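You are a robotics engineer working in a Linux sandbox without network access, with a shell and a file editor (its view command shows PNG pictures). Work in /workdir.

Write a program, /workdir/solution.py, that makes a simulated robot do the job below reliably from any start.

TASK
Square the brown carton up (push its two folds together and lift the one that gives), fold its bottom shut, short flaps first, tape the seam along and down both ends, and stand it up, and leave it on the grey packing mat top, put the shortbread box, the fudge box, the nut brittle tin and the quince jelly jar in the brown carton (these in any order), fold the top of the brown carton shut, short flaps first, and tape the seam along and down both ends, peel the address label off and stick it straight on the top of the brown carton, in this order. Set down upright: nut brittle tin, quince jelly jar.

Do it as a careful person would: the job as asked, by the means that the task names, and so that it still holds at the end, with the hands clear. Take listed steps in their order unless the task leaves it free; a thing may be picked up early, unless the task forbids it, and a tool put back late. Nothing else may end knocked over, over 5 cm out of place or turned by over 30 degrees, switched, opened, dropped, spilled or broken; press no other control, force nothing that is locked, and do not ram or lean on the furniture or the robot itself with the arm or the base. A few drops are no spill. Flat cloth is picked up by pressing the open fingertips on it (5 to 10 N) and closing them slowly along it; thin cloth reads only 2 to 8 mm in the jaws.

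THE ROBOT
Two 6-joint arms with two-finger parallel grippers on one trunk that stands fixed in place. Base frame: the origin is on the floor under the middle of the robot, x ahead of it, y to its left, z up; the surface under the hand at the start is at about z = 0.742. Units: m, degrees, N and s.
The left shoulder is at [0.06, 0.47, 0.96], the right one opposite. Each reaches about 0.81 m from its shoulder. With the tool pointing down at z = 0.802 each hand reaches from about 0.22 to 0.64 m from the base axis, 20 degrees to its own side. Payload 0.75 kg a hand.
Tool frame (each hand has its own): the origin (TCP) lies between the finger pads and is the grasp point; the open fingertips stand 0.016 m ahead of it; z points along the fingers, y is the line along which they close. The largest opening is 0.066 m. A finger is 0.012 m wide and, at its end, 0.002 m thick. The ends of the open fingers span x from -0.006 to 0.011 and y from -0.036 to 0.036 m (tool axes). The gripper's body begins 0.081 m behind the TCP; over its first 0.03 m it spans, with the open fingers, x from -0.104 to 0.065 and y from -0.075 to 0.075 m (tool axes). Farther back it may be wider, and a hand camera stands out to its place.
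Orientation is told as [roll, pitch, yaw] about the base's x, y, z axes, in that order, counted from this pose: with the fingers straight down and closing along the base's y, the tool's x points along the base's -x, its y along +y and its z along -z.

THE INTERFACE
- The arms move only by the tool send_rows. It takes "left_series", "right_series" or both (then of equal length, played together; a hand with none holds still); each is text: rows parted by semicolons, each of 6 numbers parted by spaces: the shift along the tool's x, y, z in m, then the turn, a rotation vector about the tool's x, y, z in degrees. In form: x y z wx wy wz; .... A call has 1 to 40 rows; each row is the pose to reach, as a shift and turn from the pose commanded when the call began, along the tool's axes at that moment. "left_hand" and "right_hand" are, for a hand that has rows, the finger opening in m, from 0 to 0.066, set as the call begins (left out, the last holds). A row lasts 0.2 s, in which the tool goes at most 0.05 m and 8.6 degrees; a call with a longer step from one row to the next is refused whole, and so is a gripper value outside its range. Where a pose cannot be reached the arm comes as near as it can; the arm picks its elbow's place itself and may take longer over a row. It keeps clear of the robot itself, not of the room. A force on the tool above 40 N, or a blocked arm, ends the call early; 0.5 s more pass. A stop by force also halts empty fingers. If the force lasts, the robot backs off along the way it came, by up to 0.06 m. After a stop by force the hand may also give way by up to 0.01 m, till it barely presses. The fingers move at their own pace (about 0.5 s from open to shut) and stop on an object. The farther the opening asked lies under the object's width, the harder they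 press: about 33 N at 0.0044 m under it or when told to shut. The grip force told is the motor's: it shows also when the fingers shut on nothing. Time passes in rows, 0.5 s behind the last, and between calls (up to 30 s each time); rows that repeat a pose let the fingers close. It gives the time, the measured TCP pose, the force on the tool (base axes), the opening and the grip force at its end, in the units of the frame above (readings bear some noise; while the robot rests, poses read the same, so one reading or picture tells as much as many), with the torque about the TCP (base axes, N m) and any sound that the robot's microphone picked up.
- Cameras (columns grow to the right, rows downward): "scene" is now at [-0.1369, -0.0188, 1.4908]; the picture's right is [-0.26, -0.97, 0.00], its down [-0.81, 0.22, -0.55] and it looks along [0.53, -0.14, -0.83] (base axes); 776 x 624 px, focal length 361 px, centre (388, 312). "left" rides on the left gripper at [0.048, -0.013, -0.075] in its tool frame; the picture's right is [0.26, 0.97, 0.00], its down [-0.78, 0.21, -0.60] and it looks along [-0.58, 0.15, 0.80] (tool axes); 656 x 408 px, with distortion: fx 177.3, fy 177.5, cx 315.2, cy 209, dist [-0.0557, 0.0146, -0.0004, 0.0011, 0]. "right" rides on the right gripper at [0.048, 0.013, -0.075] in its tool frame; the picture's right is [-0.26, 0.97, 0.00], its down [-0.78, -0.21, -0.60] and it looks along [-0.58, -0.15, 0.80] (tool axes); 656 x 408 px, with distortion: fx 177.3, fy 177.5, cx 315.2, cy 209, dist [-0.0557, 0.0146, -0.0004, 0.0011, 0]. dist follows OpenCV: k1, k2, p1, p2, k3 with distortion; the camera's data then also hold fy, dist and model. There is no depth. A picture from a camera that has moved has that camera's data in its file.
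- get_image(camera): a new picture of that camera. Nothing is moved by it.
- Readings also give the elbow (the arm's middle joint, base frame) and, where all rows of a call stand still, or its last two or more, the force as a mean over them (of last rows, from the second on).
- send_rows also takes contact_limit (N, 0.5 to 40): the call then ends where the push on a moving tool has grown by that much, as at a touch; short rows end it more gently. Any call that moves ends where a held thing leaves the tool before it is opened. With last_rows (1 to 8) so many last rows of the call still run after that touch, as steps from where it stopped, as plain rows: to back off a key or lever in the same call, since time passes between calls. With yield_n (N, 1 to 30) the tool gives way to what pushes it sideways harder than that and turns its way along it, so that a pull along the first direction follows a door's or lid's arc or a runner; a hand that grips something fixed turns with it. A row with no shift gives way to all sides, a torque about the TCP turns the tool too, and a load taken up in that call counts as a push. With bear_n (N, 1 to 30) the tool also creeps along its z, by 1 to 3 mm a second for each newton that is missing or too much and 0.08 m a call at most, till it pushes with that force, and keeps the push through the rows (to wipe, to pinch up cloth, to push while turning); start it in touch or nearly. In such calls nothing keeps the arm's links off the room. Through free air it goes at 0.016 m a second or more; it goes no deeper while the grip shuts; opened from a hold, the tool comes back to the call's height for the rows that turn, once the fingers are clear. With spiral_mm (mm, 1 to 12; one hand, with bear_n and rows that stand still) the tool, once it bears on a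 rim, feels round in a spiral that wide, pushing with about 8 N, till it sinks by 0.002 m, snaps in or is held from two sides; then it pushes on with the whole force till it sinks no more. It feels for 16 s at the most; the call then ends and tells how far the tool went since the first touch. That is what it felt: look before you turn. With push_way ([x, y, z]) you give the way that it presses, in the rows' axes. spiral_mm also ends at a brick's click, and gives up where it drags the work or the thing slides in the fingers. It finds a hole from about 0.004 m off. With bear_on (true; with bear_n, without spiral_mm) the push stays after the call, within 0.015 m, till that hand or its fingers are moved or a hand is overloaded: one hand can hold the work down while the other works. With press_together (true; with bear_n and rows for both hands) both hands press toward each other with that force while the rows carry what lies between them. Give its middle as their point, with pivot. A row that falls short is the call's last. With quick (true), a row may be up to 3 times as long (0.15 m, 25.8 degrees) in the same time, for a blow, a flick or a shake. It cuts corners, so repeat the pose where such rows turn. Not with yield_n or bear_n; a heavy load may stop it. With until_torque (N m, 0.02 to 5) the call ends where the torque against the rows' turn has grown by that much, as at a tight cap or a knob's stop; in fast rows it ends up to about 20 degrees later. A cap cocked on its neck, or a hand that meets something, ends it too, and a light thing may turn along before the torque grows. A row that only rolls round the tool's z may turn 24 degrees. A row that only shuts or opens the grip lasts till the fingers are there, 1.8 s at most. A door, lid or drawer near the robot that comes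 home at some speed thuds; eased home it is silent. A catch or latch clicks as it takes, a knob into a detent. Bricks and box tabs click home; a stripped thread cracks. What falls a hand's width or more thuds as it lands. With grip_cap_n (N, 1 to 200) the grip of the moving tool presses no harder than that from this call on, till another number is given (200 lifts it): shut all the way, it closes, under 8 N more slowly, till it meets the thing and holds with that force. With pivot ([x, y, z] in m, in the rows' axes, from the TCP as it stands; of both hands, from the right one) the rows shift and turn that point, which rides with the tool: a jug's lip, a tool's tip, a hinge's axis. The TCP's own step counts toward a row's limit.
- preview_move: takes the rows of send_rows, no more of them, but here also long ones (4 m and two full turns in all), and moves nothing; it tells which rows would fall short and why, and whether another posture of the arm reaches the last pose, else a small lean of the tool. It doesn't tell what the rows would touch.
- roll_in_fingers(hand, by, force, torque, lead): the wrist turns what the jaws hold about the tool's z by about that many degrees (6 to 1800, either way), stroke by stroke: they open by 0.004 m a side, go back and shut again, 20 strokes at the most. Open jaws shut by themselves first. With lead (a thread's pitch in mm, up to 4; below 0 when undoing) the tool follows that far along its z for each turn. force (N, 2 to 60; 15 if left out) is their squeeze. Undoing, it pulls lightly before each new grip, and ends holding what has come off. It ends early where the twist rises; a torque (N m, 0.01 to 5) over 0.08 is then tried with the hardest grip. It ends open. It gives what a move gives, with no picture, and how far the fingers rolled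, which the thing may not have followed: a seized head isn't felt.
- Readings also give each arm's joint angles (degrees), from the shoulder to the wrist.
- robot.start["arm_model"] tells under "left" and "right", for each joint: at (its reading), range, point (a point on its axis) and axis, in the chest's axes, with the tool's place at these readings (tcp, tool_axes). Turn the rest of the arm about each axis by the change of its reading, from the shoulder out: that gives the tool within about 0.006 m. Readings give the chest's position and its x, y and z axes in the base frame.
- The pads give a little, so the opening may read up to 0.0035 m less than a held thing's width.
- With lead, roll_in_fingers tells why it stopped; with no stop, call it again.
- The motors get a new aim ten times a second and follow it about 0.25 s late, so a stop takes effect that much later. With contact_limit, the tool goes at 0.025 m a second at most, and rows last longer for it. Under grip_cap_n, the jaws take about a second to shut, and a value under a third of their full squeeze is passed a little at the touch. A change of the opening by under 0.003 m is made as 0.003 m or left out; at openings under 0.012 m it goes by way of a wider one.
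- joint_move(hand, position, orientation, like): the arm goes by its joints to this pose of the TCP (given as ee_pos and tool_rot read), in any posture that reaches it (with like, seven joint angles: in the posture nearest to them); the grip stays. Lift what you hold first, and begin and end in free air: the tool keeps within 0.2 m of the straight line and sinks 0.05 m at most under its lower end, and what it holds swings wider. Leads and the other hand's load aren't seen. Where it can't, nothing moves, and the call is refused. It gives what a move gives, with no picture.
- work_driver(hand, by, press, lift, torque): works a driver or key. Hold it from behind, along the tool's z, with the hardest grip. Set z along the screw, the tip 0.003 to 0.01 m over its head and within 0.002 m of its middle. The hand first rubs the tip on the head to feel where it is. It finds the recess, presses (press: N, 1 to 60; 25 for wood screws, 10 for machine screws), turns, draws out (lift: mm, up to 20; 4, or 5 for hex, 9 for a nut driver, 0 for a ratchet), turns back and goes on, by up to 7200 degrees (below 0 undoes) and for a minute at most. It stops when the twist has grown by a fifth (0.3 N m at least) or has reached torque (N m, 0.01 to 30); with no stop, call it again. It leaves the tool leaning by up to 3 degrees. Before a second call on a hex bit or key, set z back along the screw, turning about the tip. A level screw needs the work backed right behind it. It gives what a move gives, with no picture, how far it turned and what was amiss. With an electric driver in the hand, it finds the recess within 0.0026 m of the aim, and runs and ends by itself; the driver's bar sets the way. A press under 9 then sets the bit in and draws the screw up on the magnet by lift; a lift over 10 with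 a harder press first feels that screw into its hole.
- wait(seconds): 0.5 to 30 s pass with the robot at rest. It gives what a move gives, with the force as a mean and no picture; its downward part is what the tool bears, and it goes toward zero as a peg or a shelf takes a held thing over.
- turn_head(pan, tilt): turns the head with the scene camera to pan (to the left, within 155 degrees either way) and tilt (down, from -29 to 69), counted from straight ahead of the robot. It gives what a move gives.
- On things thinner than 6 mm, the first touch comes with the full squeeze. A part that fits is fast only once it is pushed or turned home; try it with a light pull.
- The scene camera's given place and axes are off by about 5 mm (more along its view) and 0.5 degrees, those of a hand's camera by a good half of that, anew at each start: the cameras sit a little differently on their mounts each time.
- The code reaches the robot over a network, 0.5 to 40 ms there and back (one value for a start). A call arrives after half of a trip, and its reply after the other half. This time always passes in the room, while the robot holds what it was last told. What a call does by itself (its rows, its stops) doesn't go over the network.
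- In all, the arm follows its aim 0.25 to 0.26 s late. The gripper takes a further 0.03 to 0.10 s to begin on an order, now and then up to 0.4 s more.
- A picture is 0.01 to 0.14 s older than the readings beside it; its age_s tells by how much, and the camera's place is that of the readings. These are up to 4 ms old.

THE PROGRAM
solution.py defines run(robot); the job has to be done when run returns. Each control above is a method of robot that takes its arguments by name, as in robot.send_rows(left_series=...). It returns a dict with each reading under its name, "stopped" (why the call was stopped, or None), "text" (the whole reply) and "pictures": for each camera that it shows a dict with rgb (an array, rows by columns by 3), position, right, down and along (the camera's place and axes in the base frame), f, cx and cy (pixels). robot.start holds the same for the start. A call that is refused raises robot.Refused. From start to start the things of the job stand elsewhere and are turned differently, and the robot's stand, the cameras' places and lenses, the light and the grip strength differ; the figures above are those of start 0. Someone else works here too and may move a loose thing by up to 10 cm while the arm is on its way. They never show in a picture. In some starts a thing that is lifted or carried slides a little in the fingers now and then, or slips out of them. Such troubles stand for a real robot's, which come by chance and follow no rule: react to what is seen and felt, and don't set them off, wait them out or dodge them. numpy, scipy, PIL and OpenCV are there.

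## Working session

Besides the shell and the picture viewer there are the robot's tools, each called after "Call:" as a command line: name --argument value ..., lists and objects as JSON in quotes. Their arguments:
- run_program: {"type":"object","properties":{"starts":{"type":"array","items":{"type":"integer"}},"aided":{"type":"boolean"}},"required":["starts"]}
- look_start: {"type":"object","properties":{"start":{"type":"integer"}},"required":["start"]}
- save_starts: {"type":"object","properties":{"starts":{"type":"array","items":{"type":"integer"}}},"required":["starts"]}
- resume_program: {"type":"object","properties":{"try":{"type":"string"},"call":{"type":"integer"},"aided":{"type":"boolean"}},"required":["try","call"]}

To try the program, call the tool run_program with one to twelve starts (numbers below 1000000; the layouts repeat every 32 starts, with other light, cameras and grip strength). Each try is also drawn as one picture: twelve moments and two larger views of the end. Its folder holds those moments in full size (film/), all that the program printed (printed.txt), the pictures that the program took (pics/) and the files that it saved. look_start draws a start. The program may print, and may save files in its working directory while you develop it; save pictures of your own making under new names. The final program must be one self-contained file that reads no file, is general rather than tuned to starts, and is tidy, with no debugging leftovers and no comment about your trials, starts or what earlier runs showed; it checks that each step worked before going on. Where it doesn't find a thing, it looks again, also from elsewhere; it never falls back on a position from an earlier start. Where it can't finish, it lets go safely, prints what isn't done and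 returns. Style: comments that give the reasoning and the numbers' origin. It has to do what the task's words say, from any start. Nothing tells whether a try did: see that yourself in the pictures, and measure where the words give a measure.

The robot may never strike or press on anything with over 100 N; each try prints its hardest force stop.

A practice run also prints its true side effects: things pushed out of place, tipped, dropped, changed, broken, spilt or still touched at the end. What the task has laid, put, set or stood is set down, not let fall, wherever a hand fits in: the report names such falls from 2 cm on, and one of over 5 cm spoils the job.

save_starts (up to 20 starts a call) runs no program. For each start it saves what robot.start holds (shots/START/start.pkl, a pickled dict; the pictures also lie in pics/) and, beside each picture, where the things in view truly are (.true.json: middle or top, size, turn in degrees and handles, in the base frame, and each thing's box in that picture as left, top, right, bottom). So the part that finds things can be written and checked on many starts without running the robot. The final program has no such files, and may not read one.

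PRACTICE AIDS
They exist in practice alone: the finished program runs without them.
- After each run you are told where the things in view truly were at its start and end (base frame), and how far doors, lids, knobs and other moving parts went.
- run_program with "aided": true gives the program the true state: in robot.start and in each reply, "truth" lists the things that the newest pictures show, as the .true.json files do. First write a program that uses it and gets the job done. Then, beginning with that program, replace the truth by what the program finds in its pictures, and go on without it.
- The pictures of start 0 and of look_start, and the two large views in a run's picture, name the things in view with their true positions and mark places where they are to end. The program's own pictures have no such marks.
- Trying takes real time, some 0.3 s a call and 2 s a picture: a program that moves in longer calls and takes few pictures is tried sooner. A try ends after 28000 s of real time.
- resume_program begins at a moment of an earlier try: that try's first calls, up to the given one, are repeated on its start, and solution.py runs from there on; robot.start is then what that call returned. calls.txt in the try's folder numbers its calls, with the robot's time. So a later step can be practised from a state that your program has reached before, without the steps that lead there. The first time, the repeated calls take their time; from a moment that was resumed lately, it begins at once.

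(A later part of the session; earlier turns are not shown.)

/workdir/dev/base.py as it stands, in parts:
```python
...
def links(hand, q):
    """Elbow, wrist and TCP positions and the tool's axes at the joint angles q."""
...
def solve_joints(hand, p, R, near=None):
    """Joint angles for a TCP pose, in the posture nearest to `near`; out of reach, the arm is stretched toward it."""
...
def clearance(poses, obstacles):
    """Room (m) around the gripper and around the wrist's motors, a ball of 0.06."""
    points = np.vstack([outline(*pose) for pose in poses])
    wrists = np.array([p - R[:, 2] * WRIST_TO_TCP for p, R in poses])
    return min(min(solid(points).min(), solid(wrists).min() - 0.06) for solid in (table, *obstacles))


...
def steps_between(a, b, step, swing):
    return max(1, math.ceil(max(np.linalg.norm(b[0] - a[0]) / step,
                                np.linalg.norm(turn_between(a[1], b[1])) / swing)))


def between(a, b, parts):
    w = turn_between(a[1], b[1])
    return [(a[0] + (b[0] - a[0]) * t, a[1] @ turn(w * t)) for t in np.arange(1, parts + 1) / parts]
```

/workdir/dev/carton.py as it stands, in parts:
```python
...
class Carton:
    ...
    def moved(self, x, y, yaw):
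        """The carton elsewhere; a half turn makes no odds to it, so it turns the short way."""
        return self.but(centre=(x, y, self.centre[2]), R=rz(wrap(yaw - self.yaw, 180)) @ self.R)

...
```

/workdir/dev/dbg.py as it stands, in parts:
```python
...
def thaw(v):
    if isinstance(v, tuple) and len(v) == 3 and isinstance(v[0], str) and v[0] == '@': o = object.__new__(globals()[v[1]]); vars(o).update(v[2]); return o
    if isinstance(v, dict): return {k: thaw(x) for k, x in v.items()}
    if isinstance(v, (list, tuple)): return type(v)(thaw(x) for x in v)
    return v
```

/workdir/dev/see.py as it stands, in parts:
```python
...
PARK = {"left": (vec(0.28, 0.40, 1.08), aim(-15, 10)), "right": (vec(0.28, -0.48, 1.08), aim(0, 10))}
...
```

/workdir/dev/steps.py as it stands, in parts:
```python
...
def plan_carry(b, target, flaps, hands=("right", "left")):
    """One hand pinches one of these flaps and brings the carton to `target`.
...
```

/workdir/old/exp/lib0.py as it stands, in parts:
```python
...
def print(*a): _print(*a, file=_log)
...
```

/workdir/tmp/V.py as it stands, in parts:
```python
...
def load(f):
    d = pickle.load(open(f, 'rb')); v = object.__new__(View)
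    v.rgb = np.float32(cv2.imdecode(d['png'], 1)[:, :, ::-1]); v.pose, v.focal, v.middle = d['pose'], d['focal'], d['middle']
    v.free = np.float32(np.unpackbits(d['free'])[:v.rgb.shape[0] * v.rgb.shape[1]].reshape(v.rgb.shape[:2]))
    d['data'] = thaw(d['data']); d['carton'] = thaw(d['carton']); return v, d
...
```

```bash
cd /workdir; sed -n '/finger force/,$p' runs/080_start3/log.txt | cut -c1-150 | awk '/^     w/{printf " %s\n",$0; next} /st \[/{printf "%s",$0; next} {print}' | sed -E 's/ +/ /g'
```

```text
finger force 25.3
up hold [-90 -26 -3] [-0 22 -0] m0.35 25.2 0.0219
cap18 hold [-91 -25 -3] [-0 22 -0] m0.35 15.1 0.0219
cap200 hold [-91 -25 -3] [-0 22 -0] m0.34 24.8 0.0219
ready hold [-90 -26 -2] [-0 23 -0] m0.38 24.8 0.0216
PASS 110 7 1
#254 st [-126 -48 110 7 2] [-129 9 -51 106 -1] [-127 8 -53 107 -1] m0.34 F[10 -1 -9] rip w24.2 ff24 carton -0.1
#257 st [-126 -28 110 7 2] [-129 3 -30 106 2] [-127 2 -32 106 2] m0.32 F[9 0 -9] w24.4 ff25 carton -0.0
#260 st [-126 -8 110 7 2] [-128 2 -9 106 2] [-126 1 -11 106 2] m0.33 F[4 -1 -9] w24.4 ff25 carton 0.0
 after snap [-95 -26 -2]
PASS 98 7 1
#272 st [-126 -48 98 7 2] [-128 1 -52 96 1] [-128 1 -54 96 0] m0.38 F[10 0 -8] w23.7 ff26 carton 0.0
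#275 st [-126 -28 98 7 2] [-127 3 -32 96 1] [-128 2 -36 95 1] m0.37 F[9 -2 -8] w23.9 ff25 carton 0.1
#278 st [-126 -8 98 7 2] [-127 4 -11 96 1] [-127 7 -14 95 0] m0.36 F[4 -2 -8] w24.2 ff25 carton 0.1
 after [-99 -26 -2]
PASS 110 13 1
#288 st [-126 -48 110 7 2] [-127 3 -53 108 0] [-129 6 -56 107 -0] m0.33 F[11 -0 -8] rip w25.3 ff25 carton 0.6
#291 st [-126 -28 110 7 2] [-126 0 -34 108 2] [-126 4 -37 108 2] m0.29 F[5 -2 -9] w25.5 ff25 carton 0.8
#294 st [-126 -8 110 7 2] [-126 0 -13 108 2] [-125 2 -15 108 2] m0.32 F[4 -2 -9] w25.5 ff25 carton 0.9
 after snap [-105 -26 -1]
PASS 98 13 1
#304 st [-126 -48 98 7 2] [-126 3 -51 97 0] [-128 6 -54 96 -1] m0.28 F[11 -1 -7] w25.3 ff25 carton 1.0
#307 st [-126 -28 98 7 2] [-125 3 -29 98 1] [-125 5 -32 97 -0] m0.29 F[3 -1 -8] w25.3 ff25 carton 1.0
#310 st [-126 -8 98 7 2] [-126 3 -9 97 1] [-125 7 -12 97 0] m0.30 F[4 -3 -10] w25.3 ff25 carton 1.1
 after [-111 -26 -1]
PASS 110 7 -1
#320 st [-126 -8 110 7 -2] [-127 -0 -21 107 1] [-128 2 -24 107 0] m0.29 F[10 -1 -6] rip w23.7 ff25 carton 1.1
#323 st [-126 -28 110 7 -2] [-127 -0 -39 107 1] [-129 -0 -43 106 0] m0.31 F[4 -2 -2] w23.7 ff25 carton 1.1
#326 st [-126 -48 110 7 -2] [-127 -2 -59 107 2] [-128 2 -62 106 1] m0.32 F[4 -2 -1] w23.9 ff24 carton 1.1
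 after snap [-115 -27 0]
PASS 122 13 1
#337 st [-126 -48 122 7 2] [-127 -1 -52 121 0] [-126 3 -55 121 -1] m0.30 F[13 -2 -6] w25.1 ff25 carton 1.3
#340 st [-126 -28 122 7 2] [-128 4 -34 120 0] [-126 5 -36 120 -1] m0.30 F[4 -2 -8] w25.3 ff26 carton 1.3
#343 st [-126 -8 122 7 2] [-127 5 -14 120 1] [-127 7 -17 119 -1] m0.30 F[4 -2 -9] w25.3 ff25 carton 1.3
 after [-120 -25 -2]
PASS 110 19 1
#353 st [-126 -48 110 7 2] [-121 4 -47 113 -0] [-126 11 -54 111 -3] m0.29 F[12 -1 -7] rip w26.2 ff25 carton 3.2
#356 st [-126 -28 110 7 2] [-121 4 -26 112 0] [-124 11 -32 111 -2] m0.29 F[5 -3 -9] rip w26.5 ff25 carton 3.3
#359 st [-126 -8 110 7 2] [-121 3 -6 112 0] [-125 11 -12 110 -2] m0.27 F[5 -2 -9] w26.5 ff24 carton 3.4
 after snap [-127 -25 -0]
=== MARK 6 call 366 t 504 real 970
```

```bash
cd /workdir; ./lg 2 '=== MARK 8' 52 170; ./lg 16 '=== MARK 9' 22 170; ./lg 26 '=== MARK 1 ' 24 150; grep -B4 'STUCK 438' runs/079_start14/log.txt | cut -c1-150
```

```text
== runs/079_start2
=== MARK 8 pack the goods call 384 t 586 real 1424
r carry_the_carton room 16 [1, 0, 1, 0] [84 26 89 130 -84 27] 
#386 SEE c[446 -130 794] yaw159 zt0 sk92 f[-55 -52 -50 -43 90 90 90 90] shown .30 err[-2 1 0 1 -1] f[1 2 2 10]
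#387 astride c[452 -134 794] yaw158 zt0 sk93 f[-57 -54 -52 -53 90 97 90 97] | r e[2 -1 1] F[-0 1 3] w50
#388 grip c[452 -135 794] yaw158 zt0 sk93 f[-57 -52 -52 -53 90 97 90 97] | r e[2 -1 -1] F[0 -2 1] w2
#389 over c[450 -250 794] yaw165 zt0 sk93 f[-57 -52 -52 -53 90 97 90 97] | r e[1 2 -0] F[1 6 -3] w2
#390 down c[450 -250 795] yaw165 zt0 sk93 f[-57 -52 -52 -53 90 97 90 97] | r e[0 2 -0] F[2 4 -4] w2
#394 SEE c[446 -248 794] yaw165 zt0 sk92 f[-55 -50 -50 -42 90 90 90 90] shown .37 err[-0 -0 -0 0 -0] f[1 2 2 11]
--- sub 8 call 395 t 607 real 1459
#396 thing nut brittle tin [446 107 0] score 1.19 err[-3 -0 0]
#396 thing quince jelly jar [477 217 0] score 1.26 err[-3 0 0]
#396 thing fudge box [346 112 23] score 1.14 err[-2 0 1]
#396 thing shortbread box [348 217 20] score 1.05 err[-2 0 -0]
move left fudge box [.3459 .1123 .74] [.3115 .0023 .74] 22.5 [-103.0368689627131, 8, 0, 0]
#399 recheck fudge box [356 102 18] score .07 err[-18 -59 -1]
STUCK 399 pack the goods the fudge box is not where it was
heard snap
#405 SEE c[446 -248 794] yaw165 zt0 sk92 f[-55 -49 -49 -42 90 90 90 90] shown .37 err[-0 -0 -0 0 -0] f[1 2 3 11]
#406 thing nut brittle tin [446 107 0] score 1.18 err[-3 -0 0]
#406 thing quince jelly jar [477 217 0] score 1.27 err[-3 0 0]
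#406 thing fudge box [373 160 15] score .90 err[-2 -1 -4]
#406 thing shortbread box [348 217 21] score 1.03 err[-3 0 1]
#406 thing label feeder [616 136 339] score 1.04 err[-3 2 1]
#406 thing tape gun [547 -488 16] score 1.07 err[-2 0 1]
r carry_the_carton room 27 [1, 0, 1, 0] [82 -0 126 127 -71 31] 
#408 SEE c[446 -248 794] yaw165 zt0 sk92 f[-55 -49 -49 -42 90 90 90 90] shown .35 err[-0 -0 0 0 -0] f[1 2 3 11]
#409 astride c[450 -250 794] yaw165 zt0 sk93 f[-57 -52 -52 -53 90 97 90 96] | r e[-1 1 -1] F[1 2 3] w50
#410 grip c[450 -251 794] yaw165 zt0 sk93 f[-57 -51 -52 -53 90 97 90 96] | r e[-1 0 -1] F[-1 -0 5] w2
#411 over c[450 -251 794] yaw165 zt0 sk93 f[-57 -50 -52 -53 90 97 90 96] | r e[-0 2 -1] F[1 6 -3] w2
#412 down c[450 -251 794] yaw165 zt0 sk93 f[-57 -50 -52 -53 90 97 90 96] | r e[-0 2 -1] F[0 5 -3] w2
#416 SEE c[447 -249 794] yaw165 zt0 sk92 f[-56 -49 -48 -42 90 90 90 90] shown .37 err[0 -0 -0 1 -0] f[0 1 4 11]
--- sub 8 call 417 t 643 real 1534
#418 thing nut brittle tin [446 107 0] score 1.20 err[-3 -0 0]
#418 thing quince jelly jar [477 217 0] score 1.26 err[-3 0 0]
#418 thing fudge box [373 161 15] score 1.09 err[-2 -1 -4]
#418 thing shortbread box [348 217 20] score 1.04 err[-3 0 -0]
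move left nut brittle tin [.4458 .1072 .74] [.3115 .0023 .74] -43.2434 [-61.728719557823325, 8, 0, 0]
#421 recheck nut brittle tin [445 106 0] score .38 err[-4 -1 0]
#425 above [452 105 771] y2 t0 | l e[-1 -0 -2] F[3 -3 -0] w66
#426 recheck nut brittle tin [444 106 0] score .35 err[-4 -1 0]
#428 grip [451 104 771] y2 t0 | l e[1 -1 2] F[3 -2 9] w49
#429 over [316 2 840] y-17 t0 | l e[-0 -1 0] F[-0 -0 1] w49
#431 down [316 2 772] y-17 t0 | l e[0 -1 7] F[-1 3 10] w49
#433 free [317 1 772] y-17 t0 | l e[-1 -2 2] F[0 -1 -3] w59
#435 thing nut brittle tin [313 3 62] score .99 err[-1 -0 0]
STUCK 435 pack the goods no hand can bring the fudge box to the carton
#437 SEE c[447 -249 794] yaw165 zt0 sk92 f[-56 -49 -48 -42 90 90 90 90] shown .37 err[0 -0 -0 1 -0] f[0 1 4 11]
#438 thing nut brittle tin [313 3 62] score 1.00 err[-1 0 0]
#438 thing quince jelly jar [477 217 0] score 1.25 err[-3 0 0]
#438 thing fudge box [373 160 15] score 1.10 err[-2 -1 -4]
#438 thing shortbread box [348 217 20] score 1.04 err[-2 0 0]
#438 thing label feeder [616 136 339] score 1.04 err[-3 2 1]
== runs/079_start16
=== MARK 9 fold the top's short flaps call 713 t 1071 real 2773
PLACE room 19 nr 1 c[460 -100 794] yaw90 zt0 sk92 f[-56 -50 -52 -40 90 90 90 90]
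r carry_the_carton room 7 [2, 15, 1, 20] [-21 13 130 -93 -70 124] 
#715 SEE c[501 -249 794] yaw165 zt0 sk92 f[-56 -50 -52 -40 90 90 90 90] shown .39 err[-1 2 -0 0 -0] f[1 4 1 18]
#716 astride c[500 -252 794] yaw165 zt0 sk92 f[-57 -54 -53 -58 90 90 90 90] | r e[1 1 1] F[-3 0 2] w50
#717 grip c[501 -251 794] yaw165 zt0 sk92 f[-57 -54 -70 -58 90 90 90 90] | r e[2 -0 1] F[-5 0 3] w2
#718 over c[461 -100 794] yaw90 zt0 sk92 f[-57 -54 -71 -58 90 90 90 90] | r e[2 -1 1] F[-1 -6 3] w2
#719 down c[461 -100 794] yaw90 zt0 sk92 f[-57 -54 -71 -58 90 90 90 90] | r e[2 0 1] F[-1 -6 3] w2
#723 SEE c[549 -132 794] yaw90 zt0 sk90 f[-41 -52 -97 -56 90 90 90 90] shown .33 err[2 1 -0 0 -2] f[16 2 -56 2]
--- sub 9 call 724 t 1095 real 2834
r carry_the_carton room 30 [3, 0, 1, 0] [-4 33 80 57 80 -22] 
#726 SEE c[549 -132 794] yaw90 zt0 sk90 f[-41 -52 -97 -56 90 90 90 90] shown .34 err[2 1 -0 1 -2] f[16 2 -56 1]
#727 astride c[544 -134 794] yaw89 zt0 sk92 f[-56 -54 -41 -58 90 90 90 90] | r e[-1 2 -1] F[0 0 1] w50
#728 grip c[544 -134 794] yaw89 zt0 sk92 f[-56 -54 -41 -57 90 90 90 90] | r e[-2 2 -3] F[-1 -0 3] w2
#729 over c[465 -108 794] yaw88 zt0 sk92 f[-56 -54 -41 -55 90 90 90 90] | r e[4 -4 -2] F[7 1 -6] w2
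#730 down c[465 -108 794] yaw88 zt0 sk92 f[-56 -54 -41 -55 90 90 90 90] | r e[3 -4 -2] F[8 0 -5] w2
#734 SEE c[466 -106 794] yaw89 zt0 sk91 f[-44 -52 -82 -53 90 90 90 90] shown .37 err[-2 1 -0 1 -1] f[12 2 -41 2]
--- sub 9 call 735 t 1113 real 2874
l fold_a_short_flap room 16 [30, 0, 180] [22 30 98 88 61 56] 
r fold_a_short_flap room 24 [30, 0, 0] [-7 25 106 72 82 -132] 
#738 SEE c[466 -106 794] yaw89 zt0 sk91 f[-44 -52 -82 -53 90 90 90 90] shown .37 err[-2 1 -0 1 -1] f[12 2 -41 2]
#739 beside c[465 -108 794] yaw88 zt0 sk92 f[-56 -54 -41 -55 90 90 90 90] | l e[-0 -1 0] F[-5 3 2] w40 r e[-1 1 1] F[1 0 2] w40
== runs/079_start26
=== MARK 1 make room call 54 t 69 real 174
move left nut brittle tin [.6205 .065 .74] [.3913 .2893 .74] -5.8464 [-28.611896770047927, 45, 0, 18]
#57 recheck nut brittle tin [621 65 0] score .24 err[0 -1 0]
STUCK 57 make room the nut brittle tin is not where it was
#63 SEE c[461 -111 745] yaw-90 zt90 sk0 f[0 0 0 0 0 0 0 0] shown .27 err[5 -0 -3 0 -2] f[0 0 0 0]
#64 thing nut brittle tin [620 65 0] score .90 err[-0 -0 0]
#64 thing quince jelly jar [508 302 0] score 1.25 err[1 -1 0]
#64 thing fudge box [443 147 112] score 1.13 err[1 -0 1]
#64 thing shortbread box [313 218 80] score .92 err[2 1 -0]
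#64 thing label feeder [604 199 -0] score 1.15 err[2 -0 -0]
#64 thing tape gun [507 -401 5] score 1.07 err[-5 1 0]
move left nut brittle tin [.6202 .065 .74] [.3913 .2893 .74] -5.8646 [1.3881032299520726, 45, 0, 18]
#67 recheck nut brittle tin [620 65 0] score .25 err[-0 -1 0]
STUCK 67 make room the nut brittle tin is not where it was
#73 SEE c[461 -111 745] yaw-90 zt90 sk0 f[0 0 0 0 0 0 0 0] shown .27 err[5 -0 -3 0 -2] f[0 0 0 0]
#74 thing nut brittle tin [620 65 0] score .90 err[-0 -0 0]
#74 thing quince jelly jar [508 302 0] score 1.25 err[1 -1 0]
#74 thing fudge box [443 148 112] score 1.13 err[1 0 1]
#74 thing shortbread box [313 218 80] score .92 err[2 1 -0]
#74 thing label feeder [604 199 -0] score 1.15 err[2 -0 -0]
#74 thing tape gun [507 -401 5] score 1.08 err[-5 1 0]
move left nut brittle tin [.6202 .065 .74] [.3913 .2893 .74] -5.8646 [1.3881032299520726, 45, 0, 18]
#77 recheck nut brittle tin [621 65 0] score .23 err[0 -1 0]
#81 above [624 66 772] y6 t2 | l e[-0 0 1] F[2 -2 -4] w66
move left shortbread box [0.3267 0.3002 0.74  ] [0.2654 0.0403 0.74  ] -2.25 [-96.92764711883397, 8, 0, 0]
#435 recheck shortbread box [326 299 -2] score 0.38 err[1 -1 -0]
#437 above [284 349 760] y2 t0 | l e[0 -0 -1] F[-3 2 2] w66
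#438 recheck shortbread box [320 306 0] score 0.08 err[36 -43 -2]
STUCK 438 pack the goods the shortbread box is not where it was
```

```bash
cd /workdir; ./lg 16 '#739 beside' 16 170; cat dev/find.py; python3 tmp/V.py '079_start16/views/0723*' '079_start16/views/0748*' 
```

```text
== runs/079_start16
#739 beside c[465 -108 794] yaw88 zt0 sk92 f[-56 -54 -41 -55 90 90 90 90] | l e[-0 -1 0] F[-5 3 2] w40 r e[-1 1 1] F[1 0 2] w40
#740 half c[465 -108 794] yaw88 zt0 sk92 f[-56 39 -41 41 90 90 90 90] | l e[-3 -3 0] F[-5 7 2] w40 r e[-2 3 1] F[-4 -2 4] w40
#741 over c[465 -108 794] yaw88 zt0 sk92 f[-56 131 -41 136 90 90 90 90] | l e[1 -1 5] F[9 -14 1] w40 r e[-1 0 1] F[2 7 7] w40
#746 SEE c[466 -106 794] yaw88 zt0 sk92 f[-44 74 -82 79 90 90 90 90] shown .36 err[-2 0 0 -0 0] f[12 -57 -41 0]
--- sub 9 call 747 t 1140 real 2944
=== MARK 10 shut and tape the top call 748 t 1141 real 2945
PLACE room 6 nr 1 c[450 -140 794] yaw144 zt0 sk92 f[-44 74 -82 79 90 90 90 90]
r carry_the_carton room -13 [2, 25, 1, 0] [85 47 84 -70 101 -139] <- wrist obst0 at 5/18
l carry_the_carton room -180 None None 
r carry_the_carton room -13 [2, -25, 1, 0] [82 24 139 62 -74 78] <- wrist obst0 at 4/17
l carry_the_carton room -180 None None 
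r carry_the_carton room -13 [2, -25, 1, 0] [82 24 139 -118 74 -102] <- wrist obst0 at 4/17
l carry_the_carton room -180 None None 
l fold_a_long_flap room 13 [-20, 45, 0] [83 38 81 -75 53 106] 
r fold_a_long_flap room -180 None None 
STUCK 748 shut and tape the top the right hand has no way to fold a long flap


# ---------------------------------------------------------------- finding things

# A block's twelve edges: the two axes whose faces meet there, the signs of these faces, the edge's own axis.
BLOCK_EDGES = np.array([(a, b, sa, sb, 3 - a - b) for a, b in ((0, 1), (0, 2), (1, 2)) for sa in (1, -1) for sb in (1, -1)])


def seen_edges(blocks, eye, ridges=False):
    """Points on the blocks' unhidden outlines, and the piece of edge that each stands for."""
    middles, axes, halves = blocks
    local = np.einsum("bi,bij->bj", eye - middles, axes)
    a, b, sa, sb, c = BLOCK_EDGES.T
    first, second = local[:, a] * sa > halves[:, a], local[:, b] * sb > halves[:, b]
    block, edge = np.nonzero((first | second if ridges else first ^ second) & (halves[:, c] > BOARD))
    arms = (axes * halves[:, None]).transpose(0, 2, 1)
    run = arms[block, c[edge]]
    points = middles[block] + arms[block, a[edge]] * sa[edge, None] + arms[block, b[edge]] * sb[edge, None]
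    points = (points[:, None] + np.linspace(-0.9, 0.9, 10)[:, None] * run[:, None]).reshape(-1, 3)
    rays = (points - eye) @ axes
    near, far = ((sign * np.sign(rays) * (halves[:, None] - 0.0002) - local[:, None]) / (rays + 1e-12) for sign in (-1, 1))
    seen = ~(near.max(axis=2) < np.minimum(far.min(axis=2), 1)).any(axis=0)
    return points[seen], np.repeat(run / 5, 10, axis=0)[seen]


class Edges:
    """Where the picture's colour steps, and in which direction: as a doubled angle, so that either sign counts."""

    def __init__(self, view):
        self.view = view
        r, g, b = np.moveaxis(np.log(blur(view.rgb, 0.6) + 20), 2, 0)
        # Card and wood differ more in hue than in brightness, and hue is grainier.
        dy, dx = np.gradient(np.array([g, blur(2.5 * (r - g), 0.7), blur(1.5 * (b - g), 0.7)]), axis=(1, 2))
        size = np.sqrt((dx ** 2 + dy ** 2).sum(axis=0))
        field = np.dstack([(dx ** 2 - dy ** 2).sum(axis=0), (2 * dx * dy).sum(axis=0)]) / ((size + 1e-6) * (size + 0.1))[..., None]
        # Taking off the local mean leaves nothing of the wood's grain.
        self.fine, self.coarse = ((blur(field, sigma) - blur(field, 5)) * view.free[..., None] for sigma in (0.5, 1.8))

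    def showing(self, points, pieces, coarse=False):
        """How clearly each piece of edge shows, and its length in pixels."""
        pixels = self.view.project(points)
        u, v = np.moveaxis(self.view.project(points + pieces) - pixels, -1, 0)
        field = sample(self.coarse if coarse else self.fine, pixels)
        return (field[..., 0] * (v * v - u * u) - 2 * field[..., 1] * u * v) / (u * u + v * v + 1e-12), np.hypot(u, v)

    def along(self, points, pieces, coarse=False):
        """The length (pixels) of these pieces of edge, weighted by how clearly each shows."""
        return np.multiply(*self.showing(points, pieces, coarse)).sum(axis=-1)

    def length(self, points, pieces):
        """The length (pixels) of as much of these pieces as is in view."""
        pixels = self.view.project(points)
        return np.linalg.norm(self.view.project(points + pieces) - pixels, axis=1) @ sample(self.view.free, pixels).clip(0.3)


def card_evidence(view, mat):
    """1 where something warm covers the mat, -1 on all that is grey or cool, 0 on what may be wood."""
    on_mat = np.zeros(view.free.shape, np.uint8)
    cv2.fillConvexPoly(on_mat, cv2.convexHull(np.int32(view.project(mat_edges(*mat)[0]).round())), 1)
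    on_mat = cv2.erode(on_mat, np.ones((3, 3), np.uint8)) > 0
    warm = warmth(view, 0.7)
    evidence = ((warm - np.percentile(warm[on_mat & (view.free > 0)], 6) - 0.35) / 0.15).clip(-1, 1)
    return np.where(on_mat, evidence, np.minimum(evidence, 0))


def find_carton(view, mat, guesses, reach=0.1, turns=range(-30, 31, 6), skews=(0, -14, 14)):
    """From guesses at how the carton stands and is folded: the best fit, and the share of its edges that show."""
    edges, eye = Edges(view), view.pose[0]
    stencil = Stencil(view, card_evidence(view, mat), guesses[0].centre, 0.4)

    def score(carton, guess, coarse=True):
        # Edges that do not show count against a fit. A flap seen edge on or face on shows little of its angle, so straying from the guess costs too.
        blocks = carton.boards()
        outlines = seen_edges(blocks, eye)
        return (edges.along(*outlines, coarse) * (2.2 if coarse else 1) - 0.2 * edges.length(*outlines) + 0.06 * stencil.cover(vertices(*blocks))
                - 0.5 * np.abs(carton.flaps - guess.flaps).sum() - 0.3 * abs(carton.skew - guess.skew))

    def swinging(guess):
        return guess.upright and not guess.strips

    def varied(carton, by):
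        return carton.but(centre=carton.centre + (*by[:2], 0), R=rz(by[2]) @ carton.R, skew=abs(carton.skew + by[3]),
                          flaps=carton.flaps + (*by[4:], 0, 0, 0, 0)).grounded()

    def refined(carton, guess, steps, finest, coarse=True):
        return varied(carton, climb(lambda by: score(varied(carton, by), guess, coarse), np.zeros(8), steps, finest)[1])

    grid = np.arange(-reach, reach + 0.001, 0.007)
    shifts = np.array([(x, y, 0) for x in grid for y in grid if math.hypot(x, y) <= reach])
    fits = []
    for guess in guesses:
        peaks = []
        # Until an end is shut, the walls may lean otherwise than guessed.
        loose = guess.flaps[[0, 4]].max() < 60
        for turned, skewed in product(turns, [by for by in skews if by == 0 or loose and 15 < guess.skew + by < 110]):
            points, pieces = seen_edges(varied(guess, vec(0, 0, turned, skewed, 0, 0, 0, 0)).boards(), eye)
            scores = edges.along(points[::2] + shifts[:, None], pieces[::2], True)
            for _ in range(3):
                best = shifts[scores.argmax()]
                peaks.append(varied(guess, vec(*best[:2], turned, skewed, 0, 0, 0, 0)))
                scores[np.linalg.norm(shifts - best, axis=1) < 0.02] = -np.inf
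        for carton in [guess] + sorted(peaks, key=lambda peak: -score(peak, guess))[:3]:
            carton = refined(carton, guess, (0.004, 0.004, 2, 4, 0, 0, 0, 0), 0.5)
            for i in range(4 * swinging(guess)):
                carton = max((carton.folded(carton.flaps[i] + by, i) for by in range(-48, 49, 6)), key=lambda option: score(option, guess))
            fits.append((refined(carton, guess, (0.004, 0.004, 2, 4, *[5 * swinging(guess)] * 4), 0.5), guess))
    carton, guess = max(fits, key=lambda fit: score(*fit) - 150 * np.linalg.norm(fit[0].centre - fit[1].centre))
    carton = refined(carton, guess, (0.002, 0.002, 1, 2, *[3 * swinging(guess)] * 4), 0.2, False)
    outlines = seen_edges(carton.boards(), eye)
    return carton, edges.along(*outlines) / edges.length(*outlines)


def circle(pose, radius, count=36):
    """Points round a circle in a frame's x-y plane, and the piece of edge that each stands for."""
    ring = np.array([flat(angle) for angle in np.arange(count) * 360 / count])
    return pose[0] + radius * ring @ pose[1].T, 2 * math.pi * radius / count * np.cross(EZ, ring) @ pose[1].T


def tints(view, mat):
    """Redness, blueness, brightness and what parts brown (above 0) from yellow.

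    They are logarithms, counted from the mat's grey so as to be free of the light and the camera.
    """
    logs = np.log(blur(view.rgb, 0.8) + 8)
    spots = vec(*mat[:2], MAT) + np.array([(x, y, 0) for x in np.linspace(-0.145, 0.145, 30) for y in np.linspace(-0.205, 0.205, 40)])
    pixels = view.project(spots)
    found = sample(logs, pixels)[sample(view.free, pixels) > 0.99]
    warm = found[:, 0] - found[:, 2]
    r, g, b = np.moveaxis(logs - np.median(found[warm < np.percentile(warm, 6) + 0.15], axis=0), 2, 0)
    return r - g, b - g, g, r - g + 0.4 * (b - g)


def without_tape(view, carton, spots):
    """Those spots (point, normal) along the seam at which the view shows no tape.

    On a wall tape is warmer than the card beside it by 0.5, card by less than 0.1. On the lid glare
    can take the difference down to 0.035, but there a bare seam shows as a dark line.
    """
    logs, across = np.log(blur(view.rgb, 0.7) + 8), np.cross(carton.lid()[1], EZ)

    def taped(point, normal):
        def colours(offsets):
            pixels = view.project(point + offsets[:, None, None] * across + np.outer((-0.003, 0, 0.003), np.cross(across, normal)))
            return sample(logs, pixels).mean(axis=1)[sample(view.free, pixels).min(axis=1) > 0.99]

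        seam, beside = colours(np.linspace(-0.012, 0.012, 17)), colours(vec(-0.042, -0.038, -0.034, 0.034, 0.038, 0.042))
        if len(seam) < 4 + 8 * normal[2] or len(beside) < 2 or unit(view.pose[0] - point) @ normal < 0.25:
            return False
        r, g, b = np.median(seam, axis=0) - beside.mean(axis=0)
        line = np.median(seam[:, 1]) - seam[:, 1].min()
        return np.linalg.norm((r - g, b - g, g)) > 0.012 + line if normal[2] else r - b > 0.2

    return [spot for spot in spots if not taped(*spot)]
```

View /workdir/tmp/m.png

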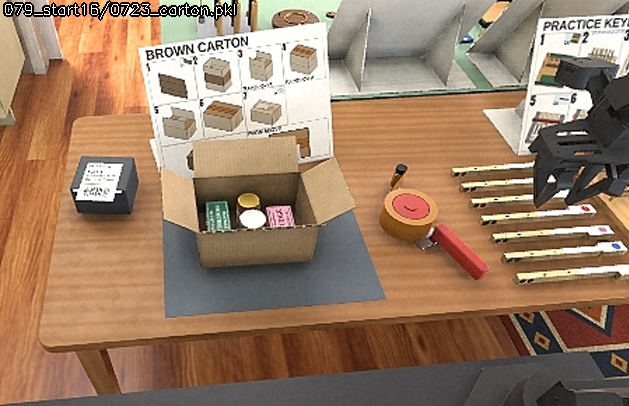

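```bash
cd /workdir; cat > tmp/c9.py <<'E'
exec(open('/workdir/tmp/V.py').read().split("if __name__")[0])
def body(f):
    m=pickle.load(open(f,'rb')); b=object.__new__(Body); vars(b).update(thaw(m['body'])); return b
E
cat > tmp/c10.py <<'E'
exec(open('/workdir/tmp/c9.py').read())
b=body('runs/079_start16/mark_9.pkl')
t=b.carton.moved(0.46,-0.1,90)
pl=plan_carry(b,t,range(4))['right']; print(pl.option)
q=pl.posture
poses=[p[:2] for p in pl.route]; poses=poses[:1]+[x for a,c in zip(poses,poses[1:]) for x in between(a,c,steps_between(a,c,0.05,12))]
for p in poses: q=solve_joints('right',*p,q)
print(q.round(), poses[-1][0], poses[-1][1][:,2])
q1=solve_joints('right',*PARK['right']); print(q1.round())
for a in np.linspace(q,q1,20):
    e,w,p,R=links('right',a); print(a.round(), p.round(3), w.round(3), 'clear %.0f tip %.0f tab %.0f'%(1000*clearance([(p,R)],[t]), 1000*t(p[None])[0], 1000*clearance([(p,R)],[])))
E
python3 tmp/c10.py; sed -n 715,724p runs/079_start16/calls.txt
```

```text
(2, 15, 1, 20)
[ 86.  36.  98. 111. -86.  40.] [ 0.2756 -0.0829  0.9002] [ 0.9173 -0.2588 -0.3025]
[ -3. -33. 117.   1.  86.  -3.]
[ 86.  36.  98. 111. -86.  40.] [ 0.276 -0.083  0.9  ] [ 0.092 -0.031  0.961] clear 22 tip 48 tab 22
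[ 81.  32.  99. 105. -77.  38.] [ 0.313 -0.067  0.917] [ 0.127 -0.039  0.985] clear 54 tip 27 tab 54
[ 76.  28. 100.  99. -68.  36.] [ 0.348 -0.055  0.938] [ 0.161 -0.052  1.008] clear 74 tip 51 tab 85
[ 72.  25. 101.  93. -59.  33.] [ 0.379 -0.047  0.962] [ 0.192 -0.068  1.031] clear 52 tip 87 tab 121
[ 67.  21. 102.  87. -50.  31.] [ 0.405 -0.044  0.988] [ 0.222 -0.087  1.053] clear 52 tip 124 tab 156
[ 62.  18. 103.  82. -41.  29.] [ 0.427 -0.045  1.013] [ 0.248 -0.11   1.075] clear 74 tip 158 tab 189
[ 58.  14. 104.  76. -32.  26.] [ 0.444 -0.052  1.038] [ 0.271 -0.135  1.095] clear 99 tip 187 tab 219
[ 53.  10. 105.  70. -22.  24.] [ 0.455 -0.064  1.06 ] [ 0.291 -0.163  1.115] clear 122 tip 211 tab 246
[ 48.   7. 106.  64. -13.  22.] [ 0.462 -0.08   1.078] [ 0.307 -0.192  1.135] clear 144 tip 230 tab 270
[ 44.   3. 107.  58.  -4.  20.] [ 0.465 -0.101  1.092] [ 0.319 -0.223  1.153] clear 162 tip 243 tab 290
[ 39.  -0. 108.  53.   5.  17.] [ 0.464 -0.126  1.101] [ 0.327 -0.253  1.17 ] clear 168 tip 241 tab 306
[ 34.  -4. 109.  47.  14.  15.] [ 0.46  -0.155  1.105] [ 0.331 -0.285  1.186] clear 171 tip 230 tab 318
[ 30.  -8. 110.  41.  23.  13.] [ 0.452 -0.188  1.106] [ 0.332 -0.315  1.202] clear 181 tip 218 tab 318
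[ 25. -11. 111.  35.  32.  11.] [ 0.441 -0.225  1.103] [ 0.328 -0.345  1.216] clear 200 tip 206 tab 316
[ 20. -15. 112.  29.  41.   8.] [ 0.427 -0.265  1.097] [ 0.321 -0.373  1.229] clear 214 tip 198 tab 312
[ 16. -18. 113.  24.  50.   6.] [ 0.408 -0.309  1.091] [ 0.311 -0.4    1.241] clear 237 tip 198 tab 308
[ 11. -22. 114.  18.  59.   4.] [ 0.384 -0.354  1.086] [ 0.298 -0.424  1.252] clear 264 tip 208 tab 304
[  6. -26. 115.  12.  68.   1.] [ 0.355 -0.398  1.081] [ 0.283 -0.446  1.261] clear 290 tip 230 tab 303
[  2. -29. 116.   6.  77.  -1.] [ 0.321 -0.441  1.079] [ 0.265 -0.464  1.27 ] clear 303 tip 263 tab 305
[ -3. -33. 117.   1.  86.  -3.] [ 0.28 -0.48  1.08] [ 0.245 -0.48   1.277] clear 313 tip 303 tab 313
715 1075.2 s get_image
716 1077.7 s send_rows
717 1079.0 s send_rows
718 1085.0 s send_rows
719 1085.7 s send_rows
720 1087.0 s send_rows
721 1088.0 s send_rows
722 1092.1 s joint_move
723 1092.1 s get_image
724 1095.4 s wait
```

```bash
cd /workdir; ./lg 30 '=== MARK 2 ' 16 170; ./lg 15 '=== MARK 2 ' 40 170 | grep -v drag_the; ./lg 21 '=== MARK 2 ' 42 170
```

```text
== runs/079_start30
=== MARK 2 square the carton up call 52 t 67 real 158
PLACE room 5 nr 94 c[480 -250 748] yaw-110 zt90 sk2 f[0 0 0 0 0 0 0 0]
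r drag_the_carton room 18 [15, 0, 0] [25 16 105 4 45 -14] 
#54 SEE c[463 -259 748] yaw-90 zt90 sk2 f[0 0 0 0 0 0 0 0] shown .27 err[2 -0 0 -0 0] f[0 0 0 0]
#56 dragged c[477 -250 748] yaw-97 zt90 sk2 f[0 0 0 0 0 0 0 0] | r e[2 -1 4] F[-7 -5 15] w66
#59 SEE c[481 -249 747] yaw-97 zt90 sk2 f[0 0 0 0 0 0 0 0] shown .28 err[2 -1 -1 -0 -0] f[-0 0 0 0]
--- sub 2 call 60 t 81 real 194
PLACE room 5 nr 94 c[480 -250 747] yaw-110 zt90 sk2 f[0 0 0 0 0 0 0 0]
r drag_the_carton room 24 [15, 0, 0] [26 19 100 3 46 -9] 
#62 SEE c[481 -249 747] yaw-97 zt90 sk2 f[0 0 0 0 0 0 0 0] shown .27 err[3 -1 -1 -0 -0] f[-0 0 0 0]
#64 dragged c[478 -249 748] yaw-97 zt90 sk2 f[0 0 0 0 0 0 0 0] | r e[1 -2 5] F[2 -0 4] w66
#67 SEE c[481 -248 747] yaw-97 zt90 sk2 f[0 0 0 0 0 0 0 0] shown .28 err[3 -1 -1 -0 -0] f[-0 0 0 0]
--- sub 2 call 68 t 95 real 225
PLACE room 5 nr 94 c[480 -250 747] yaw-110 zt90 sk2 f[0 0 0 0 0 0 0 0]
r drag_the_carton room 24 [15, 0, 0] [26 19 100 3 46 -9] 
#70 SEE c[481 -248 747] yaw-96 zt90 sk2 f[0 0 0 0 0 0 0 0] shown .27 err[3 -1 -1 0 -0] f[-0 0 0 0]
== runs/079_start15
=== MARK 2 square the carton up call 61 t 80 real 204
PLACE room 3 nr 100 c[500 -250 745] yaw-110 zt90 sk0 f[0 0 0 0 0 0 0 0]
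#63 SEE c[472 -266 745] yaw-57 zt90 sk0 f[0 0 0 0 0 0 0 0] shown .31 err[3 -1 -3 0 -2] f[0 0 0 0]
#68 dragged c[504 -240 748] yaw-87 zt90 sk2 f[0 0 0 0 0 0 0 0] | r e[6 3 8] F[-4 -4 15] w66
#71 SEE c[502 -238 746] yaw-87 zt90 sk1 f[0 0 0 0 0 0 0 0] shown .28 err[4 -0 -1 0 -1] f[-0 0 0 0]
--- sub 2 call 72 t 99 real 243
PLACE room 3 nr 100 c[500 -250 746] yaw-110 zt90 sk1 f[0 0 0 0 0 0 0 0]
#74 SEE c[502 -238 746] yaw-87 zt90 sk1 f[0 0 0 0 0 0 0 0] shown .28 err[4 -1 -1 0 -1] f[-0 0 0 0]
#76 dragged c[506 -244 748] yaw-97 zt90 sk2 f[0 0 0 0 0 0 0 0] | r e[3 2 7] F[6 2 4] w66
#79 SEE c[502 -246 746] yaw-98 zt90 sk1 f[0 0 0 0 0 0 0 0] shown .27 err[4 -2 -1 0 -1] f[-0 0 0 0]
--- sub 2 call 80 t 113 real 278
PLACE room 3 nr 100 c[500 -250 746] yaw-110 zt90 sk1 f[0 0 0 0 0 0 0 0]
#82 SEE c[502 -246 746] yaw-98 zt90 sk1 f[0 0 0 0 0 0 0 0] shown .27 err[4 -1 -1 0 -1] f[-0 0 0 0]
#84 dragged c[507 -245 748] yaw-100 zt90 sk2 f[0 0 0 0 0 0 0 0] | r e[4 2 7] F[5 3 7] w66
#87 SEE c[502 -246 746] yaw-101 zt90 sk1 f[0 0 0 0 0 0 0 0] shown .27 err[4 -1 -1 0 -1] f[-0 0 0 0]
--- sub 2 call 88 t 126 real 302
PLACE room 3 nr 100 c[500 -250 746] yaw-110 zt90 sk1 f[0 0 0 0 0 0 0 0]
#90 SEE c[502 -246 746] yaw-101 zt90 sk1 f[0 0 0 0 0 0 0 0] shown .26 err[4 -1 -1 0 -1] f[-0 0 0 0]
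#92 dragged c[505 -246 748] yaw-102 zt90 sk2 f[0 0 0 0 0 0 0 0] | r e[4 2 7] F[6 3 6] w66
#95 SEE c[501 -247 746] yaw-102 zt90 sk1 f[0 0 0 0 0 0 0 0] shown .27 err[4 -1 -1 0 -1] f[-0 0 0 0]
--- sub 2 call 96 t 139 real 335
STUCK 96 square the carton up the carton does not stay square
#98 SEE c[501 -247 746] yaw-102 zt90 sk1 f[0 0 0 0 0 0 0 0] shown .27 err[4 -1 -1 0 -1] f[-0 0 0 0]
#99 thing nut brittle tin [414 2 0] score 1.16 err[1 -0 0]
#99 thing quince jelly jar [472 105 0] score 1.29 err[-0 -1 0]
#99 thing fudge box [304 -7 84] score 1.13 err[-0 -1 -3]
#99 thing shortbread box [359 84 177] score 1.04 err[1 0 1]
#99 thing label feeder [583 34 -4] score 1.15 err[0 1 -0]
#99 thing tape gun [494 -572 3] score 1.09 err[-3 1 0]
PLACE room 3 nr 100 c[500 -250 746] yaw-110 zt90 sk1 f[0 0 0 0 0 0 0 0]
#101 SEE c[501 -247 746] yaw-102 zt90 sk1 f[0 0 0 0 0 0 0 0] shown .27 err[4 -1 -1 0 -1] f[-0 0 0 0]
#105 dragged c[506 -245 748] yaw-104 zt90 sk2 f[0 0 0 0 0 0 0 0] | r e[4 3 7] F[5 3 7] w66
#108 SEE c[502 -246 746] yaw-105 zt90 sk1 f[0 0 0 0 0 0 0 0] shown .27 err[4 -1 -1 0 -1] f[-0 0 0 0]
--- sub 2 call 109 t 157 real 383
PLACE room 3 nr 100 c[500 -250 746] yaw-110 zt90 sk1 f[0 0 0 0 0 0 0 0]
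== runs/079_start21
=== MARK 2 square the carton up call 61 t 81 real 196
PLACE room 4 nr 39 c[480 -190 745] yaw-110 zt90 sk0 f[0 0 0 0 0 0 0 0]
r drag_the_carton room 16 [15, 0, 0] [29 9 115 6 42 -19] 
#63 SEE c[409 -251 745] yaw-84 zt90 sk0 f[0 0 0 0 0 0 0 0] shown .31 err[5 -1 -3 0 -2] f[0 0 0 0]
#66 dragged c[478 -189 748] yaw-110 zt90 sk2 f[0 0 0 0 0 0 0 0] | r e[4 -3 10] F[-11 -10 24] w66
#69 SEE c[482 -191 746] yaw-110 zt90 sk1 f[0 0 0 0 0 0 0 0] shown .30 err[3 -1 -1 0 -1] f[-0 0 0 0]
--- sub 2 call 70 t 96 real 225
PLACE room 7 nr 0 c[482 -191 746] yaw-110 zt90 sk1 f[0 0 0 0 0 0 0 0]
r lift_the_fold room 16 [58, 62] [-2 -4 153 118 38 122] 
l pin_the_ledge room 7 [0, 42] [71 44 70 -46 46 -11] 
#72 SEE c[481 -190 747] yaw-110 zt90 sk2 f[0 0 0 0 0 0 0 0] shown .24 err[2 -1 -1 -0 -0] f[-0 0 0 0]
-.2 -1.1 -.1 .6 .2 -.3 -.3 -.3 -.1 mat .7395 ledge .0031
#89 pin c[493 -198 748] yaw-106 zt90 sk2 f[-0 0 0 0 0 0 0 0] | l e[-4 -1 3] F[-4 6 17] w0
#90 SEE c[499 -200 746] yaw-106 zt90 sk1 f[0 0 0 0 0 0 0 0] shown .25 err[4 -2 -1 -0 -1] f[0 0 0 -0]
r lift_the_fold room 17 [58, 62] [-9 3 145 101 44 129] 
#97 under .7442 c[496 -197 751] yaw-106 zt90 sk5 f[-0 0 0 0 0 0 0 0] | l e[-3 -1 3] F[-2 2 16] w0 r e[7 -6 3] F[-2 -2 1] w60
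#98 th10 c[496 -196 760] yaw-106 zt90 sk11 f[-0 0 0 0 0 0 0 0] | l e[-3 -2 3] F[-3 4 16] w0 r e[6 -4 3] F[3 -1 -6] w60
#99 th20 c[497 -193 772] yaw-106 zt90 sk20 f[-0 0 0 0 -0 0 0 0] | l e[-3 -2 3] F[-3 4 16] w0 r e[3 -3 1] F[-0 -1 -5] w60
#100 th40 c[501 -181 793] yaw-106 zt90 sk40 f[-0 0 0 0 -0 0 0 0] | l e[-3 -2 3] F[-3 3 17] w0 r e[3 -4 0] F[-2 -0 -5] w60
#101 SEE c[504 -181 793] yaw-106 zt90 sk40 f[0 0 0 0 0 0 0 0] shown .25 err[3 -0 -0 0 0] f[0 0 0 -0]
#102 th90 c[531 -140 815] yaw-96 zt90 sk54 f[-2 -2 7 0 -0 0 0 0] | l e[10 4 8] F[-3 9 18] w0 r e[32 -56 -1] F[0 -19 -2] w61
STOP 103 stopped in row 1 (right hand): the arm was blocked; the commanded pose is now the measured one
STUCK 103 square the carton up stopped in row 1 (right hand): the arm was blocked; the commanded pose is now the measured one
#113 SEE c[528 -176 766] yaw-96 zt90 sk16 f[0 0 0 0 0 0 0 0] shown .28 err[-0 -1 1 0 1] f[2 1 -1 -0]
#114 thing nut brittle tin [506 61 0] score 1.32 err[-0 -0 0]
#114 thing quince jelly jar [465 150 0] score 1.19 err[0 -1 0]
#114 thing fudge box [321 43 24] score 1.08 err[-1 -0 0]
#114 thing shortbread box [356 154 131] score 1.01 err[1 0 -0]
#114 thing label feeder [660 77 329] score 1.09 err[2 0 1]
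#114 thing tape gun [519 -543 0] score 1.09 err[-4 1 0]
PLACE room 6 nr 0 c[528 -176 766] yaw-96 zt90 sk16 f[0 0 0 0 0 0 0 0]
r lift_the_fold room 17 [58, 62] [-7 13 128 91 47 137] 
l pin_the_ledge room 6 [-10, 48] [71 50 62 -53 50 -5] 
#116 SEE c[527 -176 764] yaw-95 zt90 sk15 f[0 0 0 0 0 0 0 0] shown .25 err[-1 -1 -0 1 0] f[0 1 -1 0]
0.2 -.7 .1 .9 .3 .2 -.9 .4 -.9 mat .7395 ledge .0024
#133 pin c[528 -175 765] yaw-96 zt90 sk15 f[0 -1 1 0 -0 0 0 1] | l e[-3 -2 3] F[-6 10 17] w0
#134 SEE c[534 -178 761] yaw-96 zt90 sk12 f[0 0 0 0 0 0 0 0] shown .26 err[5 -3 -3 0 -2] f[0 1 -1 0]
r lift_the_fold room 14 [58, 62] [-8 16 124 85 50 140] 
#141 under .7440 c[529 -175 765] yaw-96 zt90 sk15 f[-0 -1 1 0 -0 0 0 1] | l e[-3 -2 3] F[-4 7 17] w0 r e[2 -0 1] F[1 0 -4] w60
#142 th10 c[529 -175 765] yaw-96 zt90 sk15 f[-0 -1 1 0 -0 0 0 1] | l e[-3 -2 3] F[-3 5 16] w0 r e[2 1 3] F[0 1 -4] w60
#143 th20 c[529 -172 773] yaw-96 zt90 sk22 f[-0 -1 1 1 -0 0 0 1] | l e[-3 -2 3] F[-3 5 16] w0 r e[2 1 2] F[-1 0 -3] w60
#144 th40 c[530 -159 795] yaw-96 zt90 sk41 f[-0 -1 1 1 -0 0 0 1] | l e[-3 -2 3] F[-3 5 17] w0 r e[2 -2 2] F[-3 1 -1] w60
```

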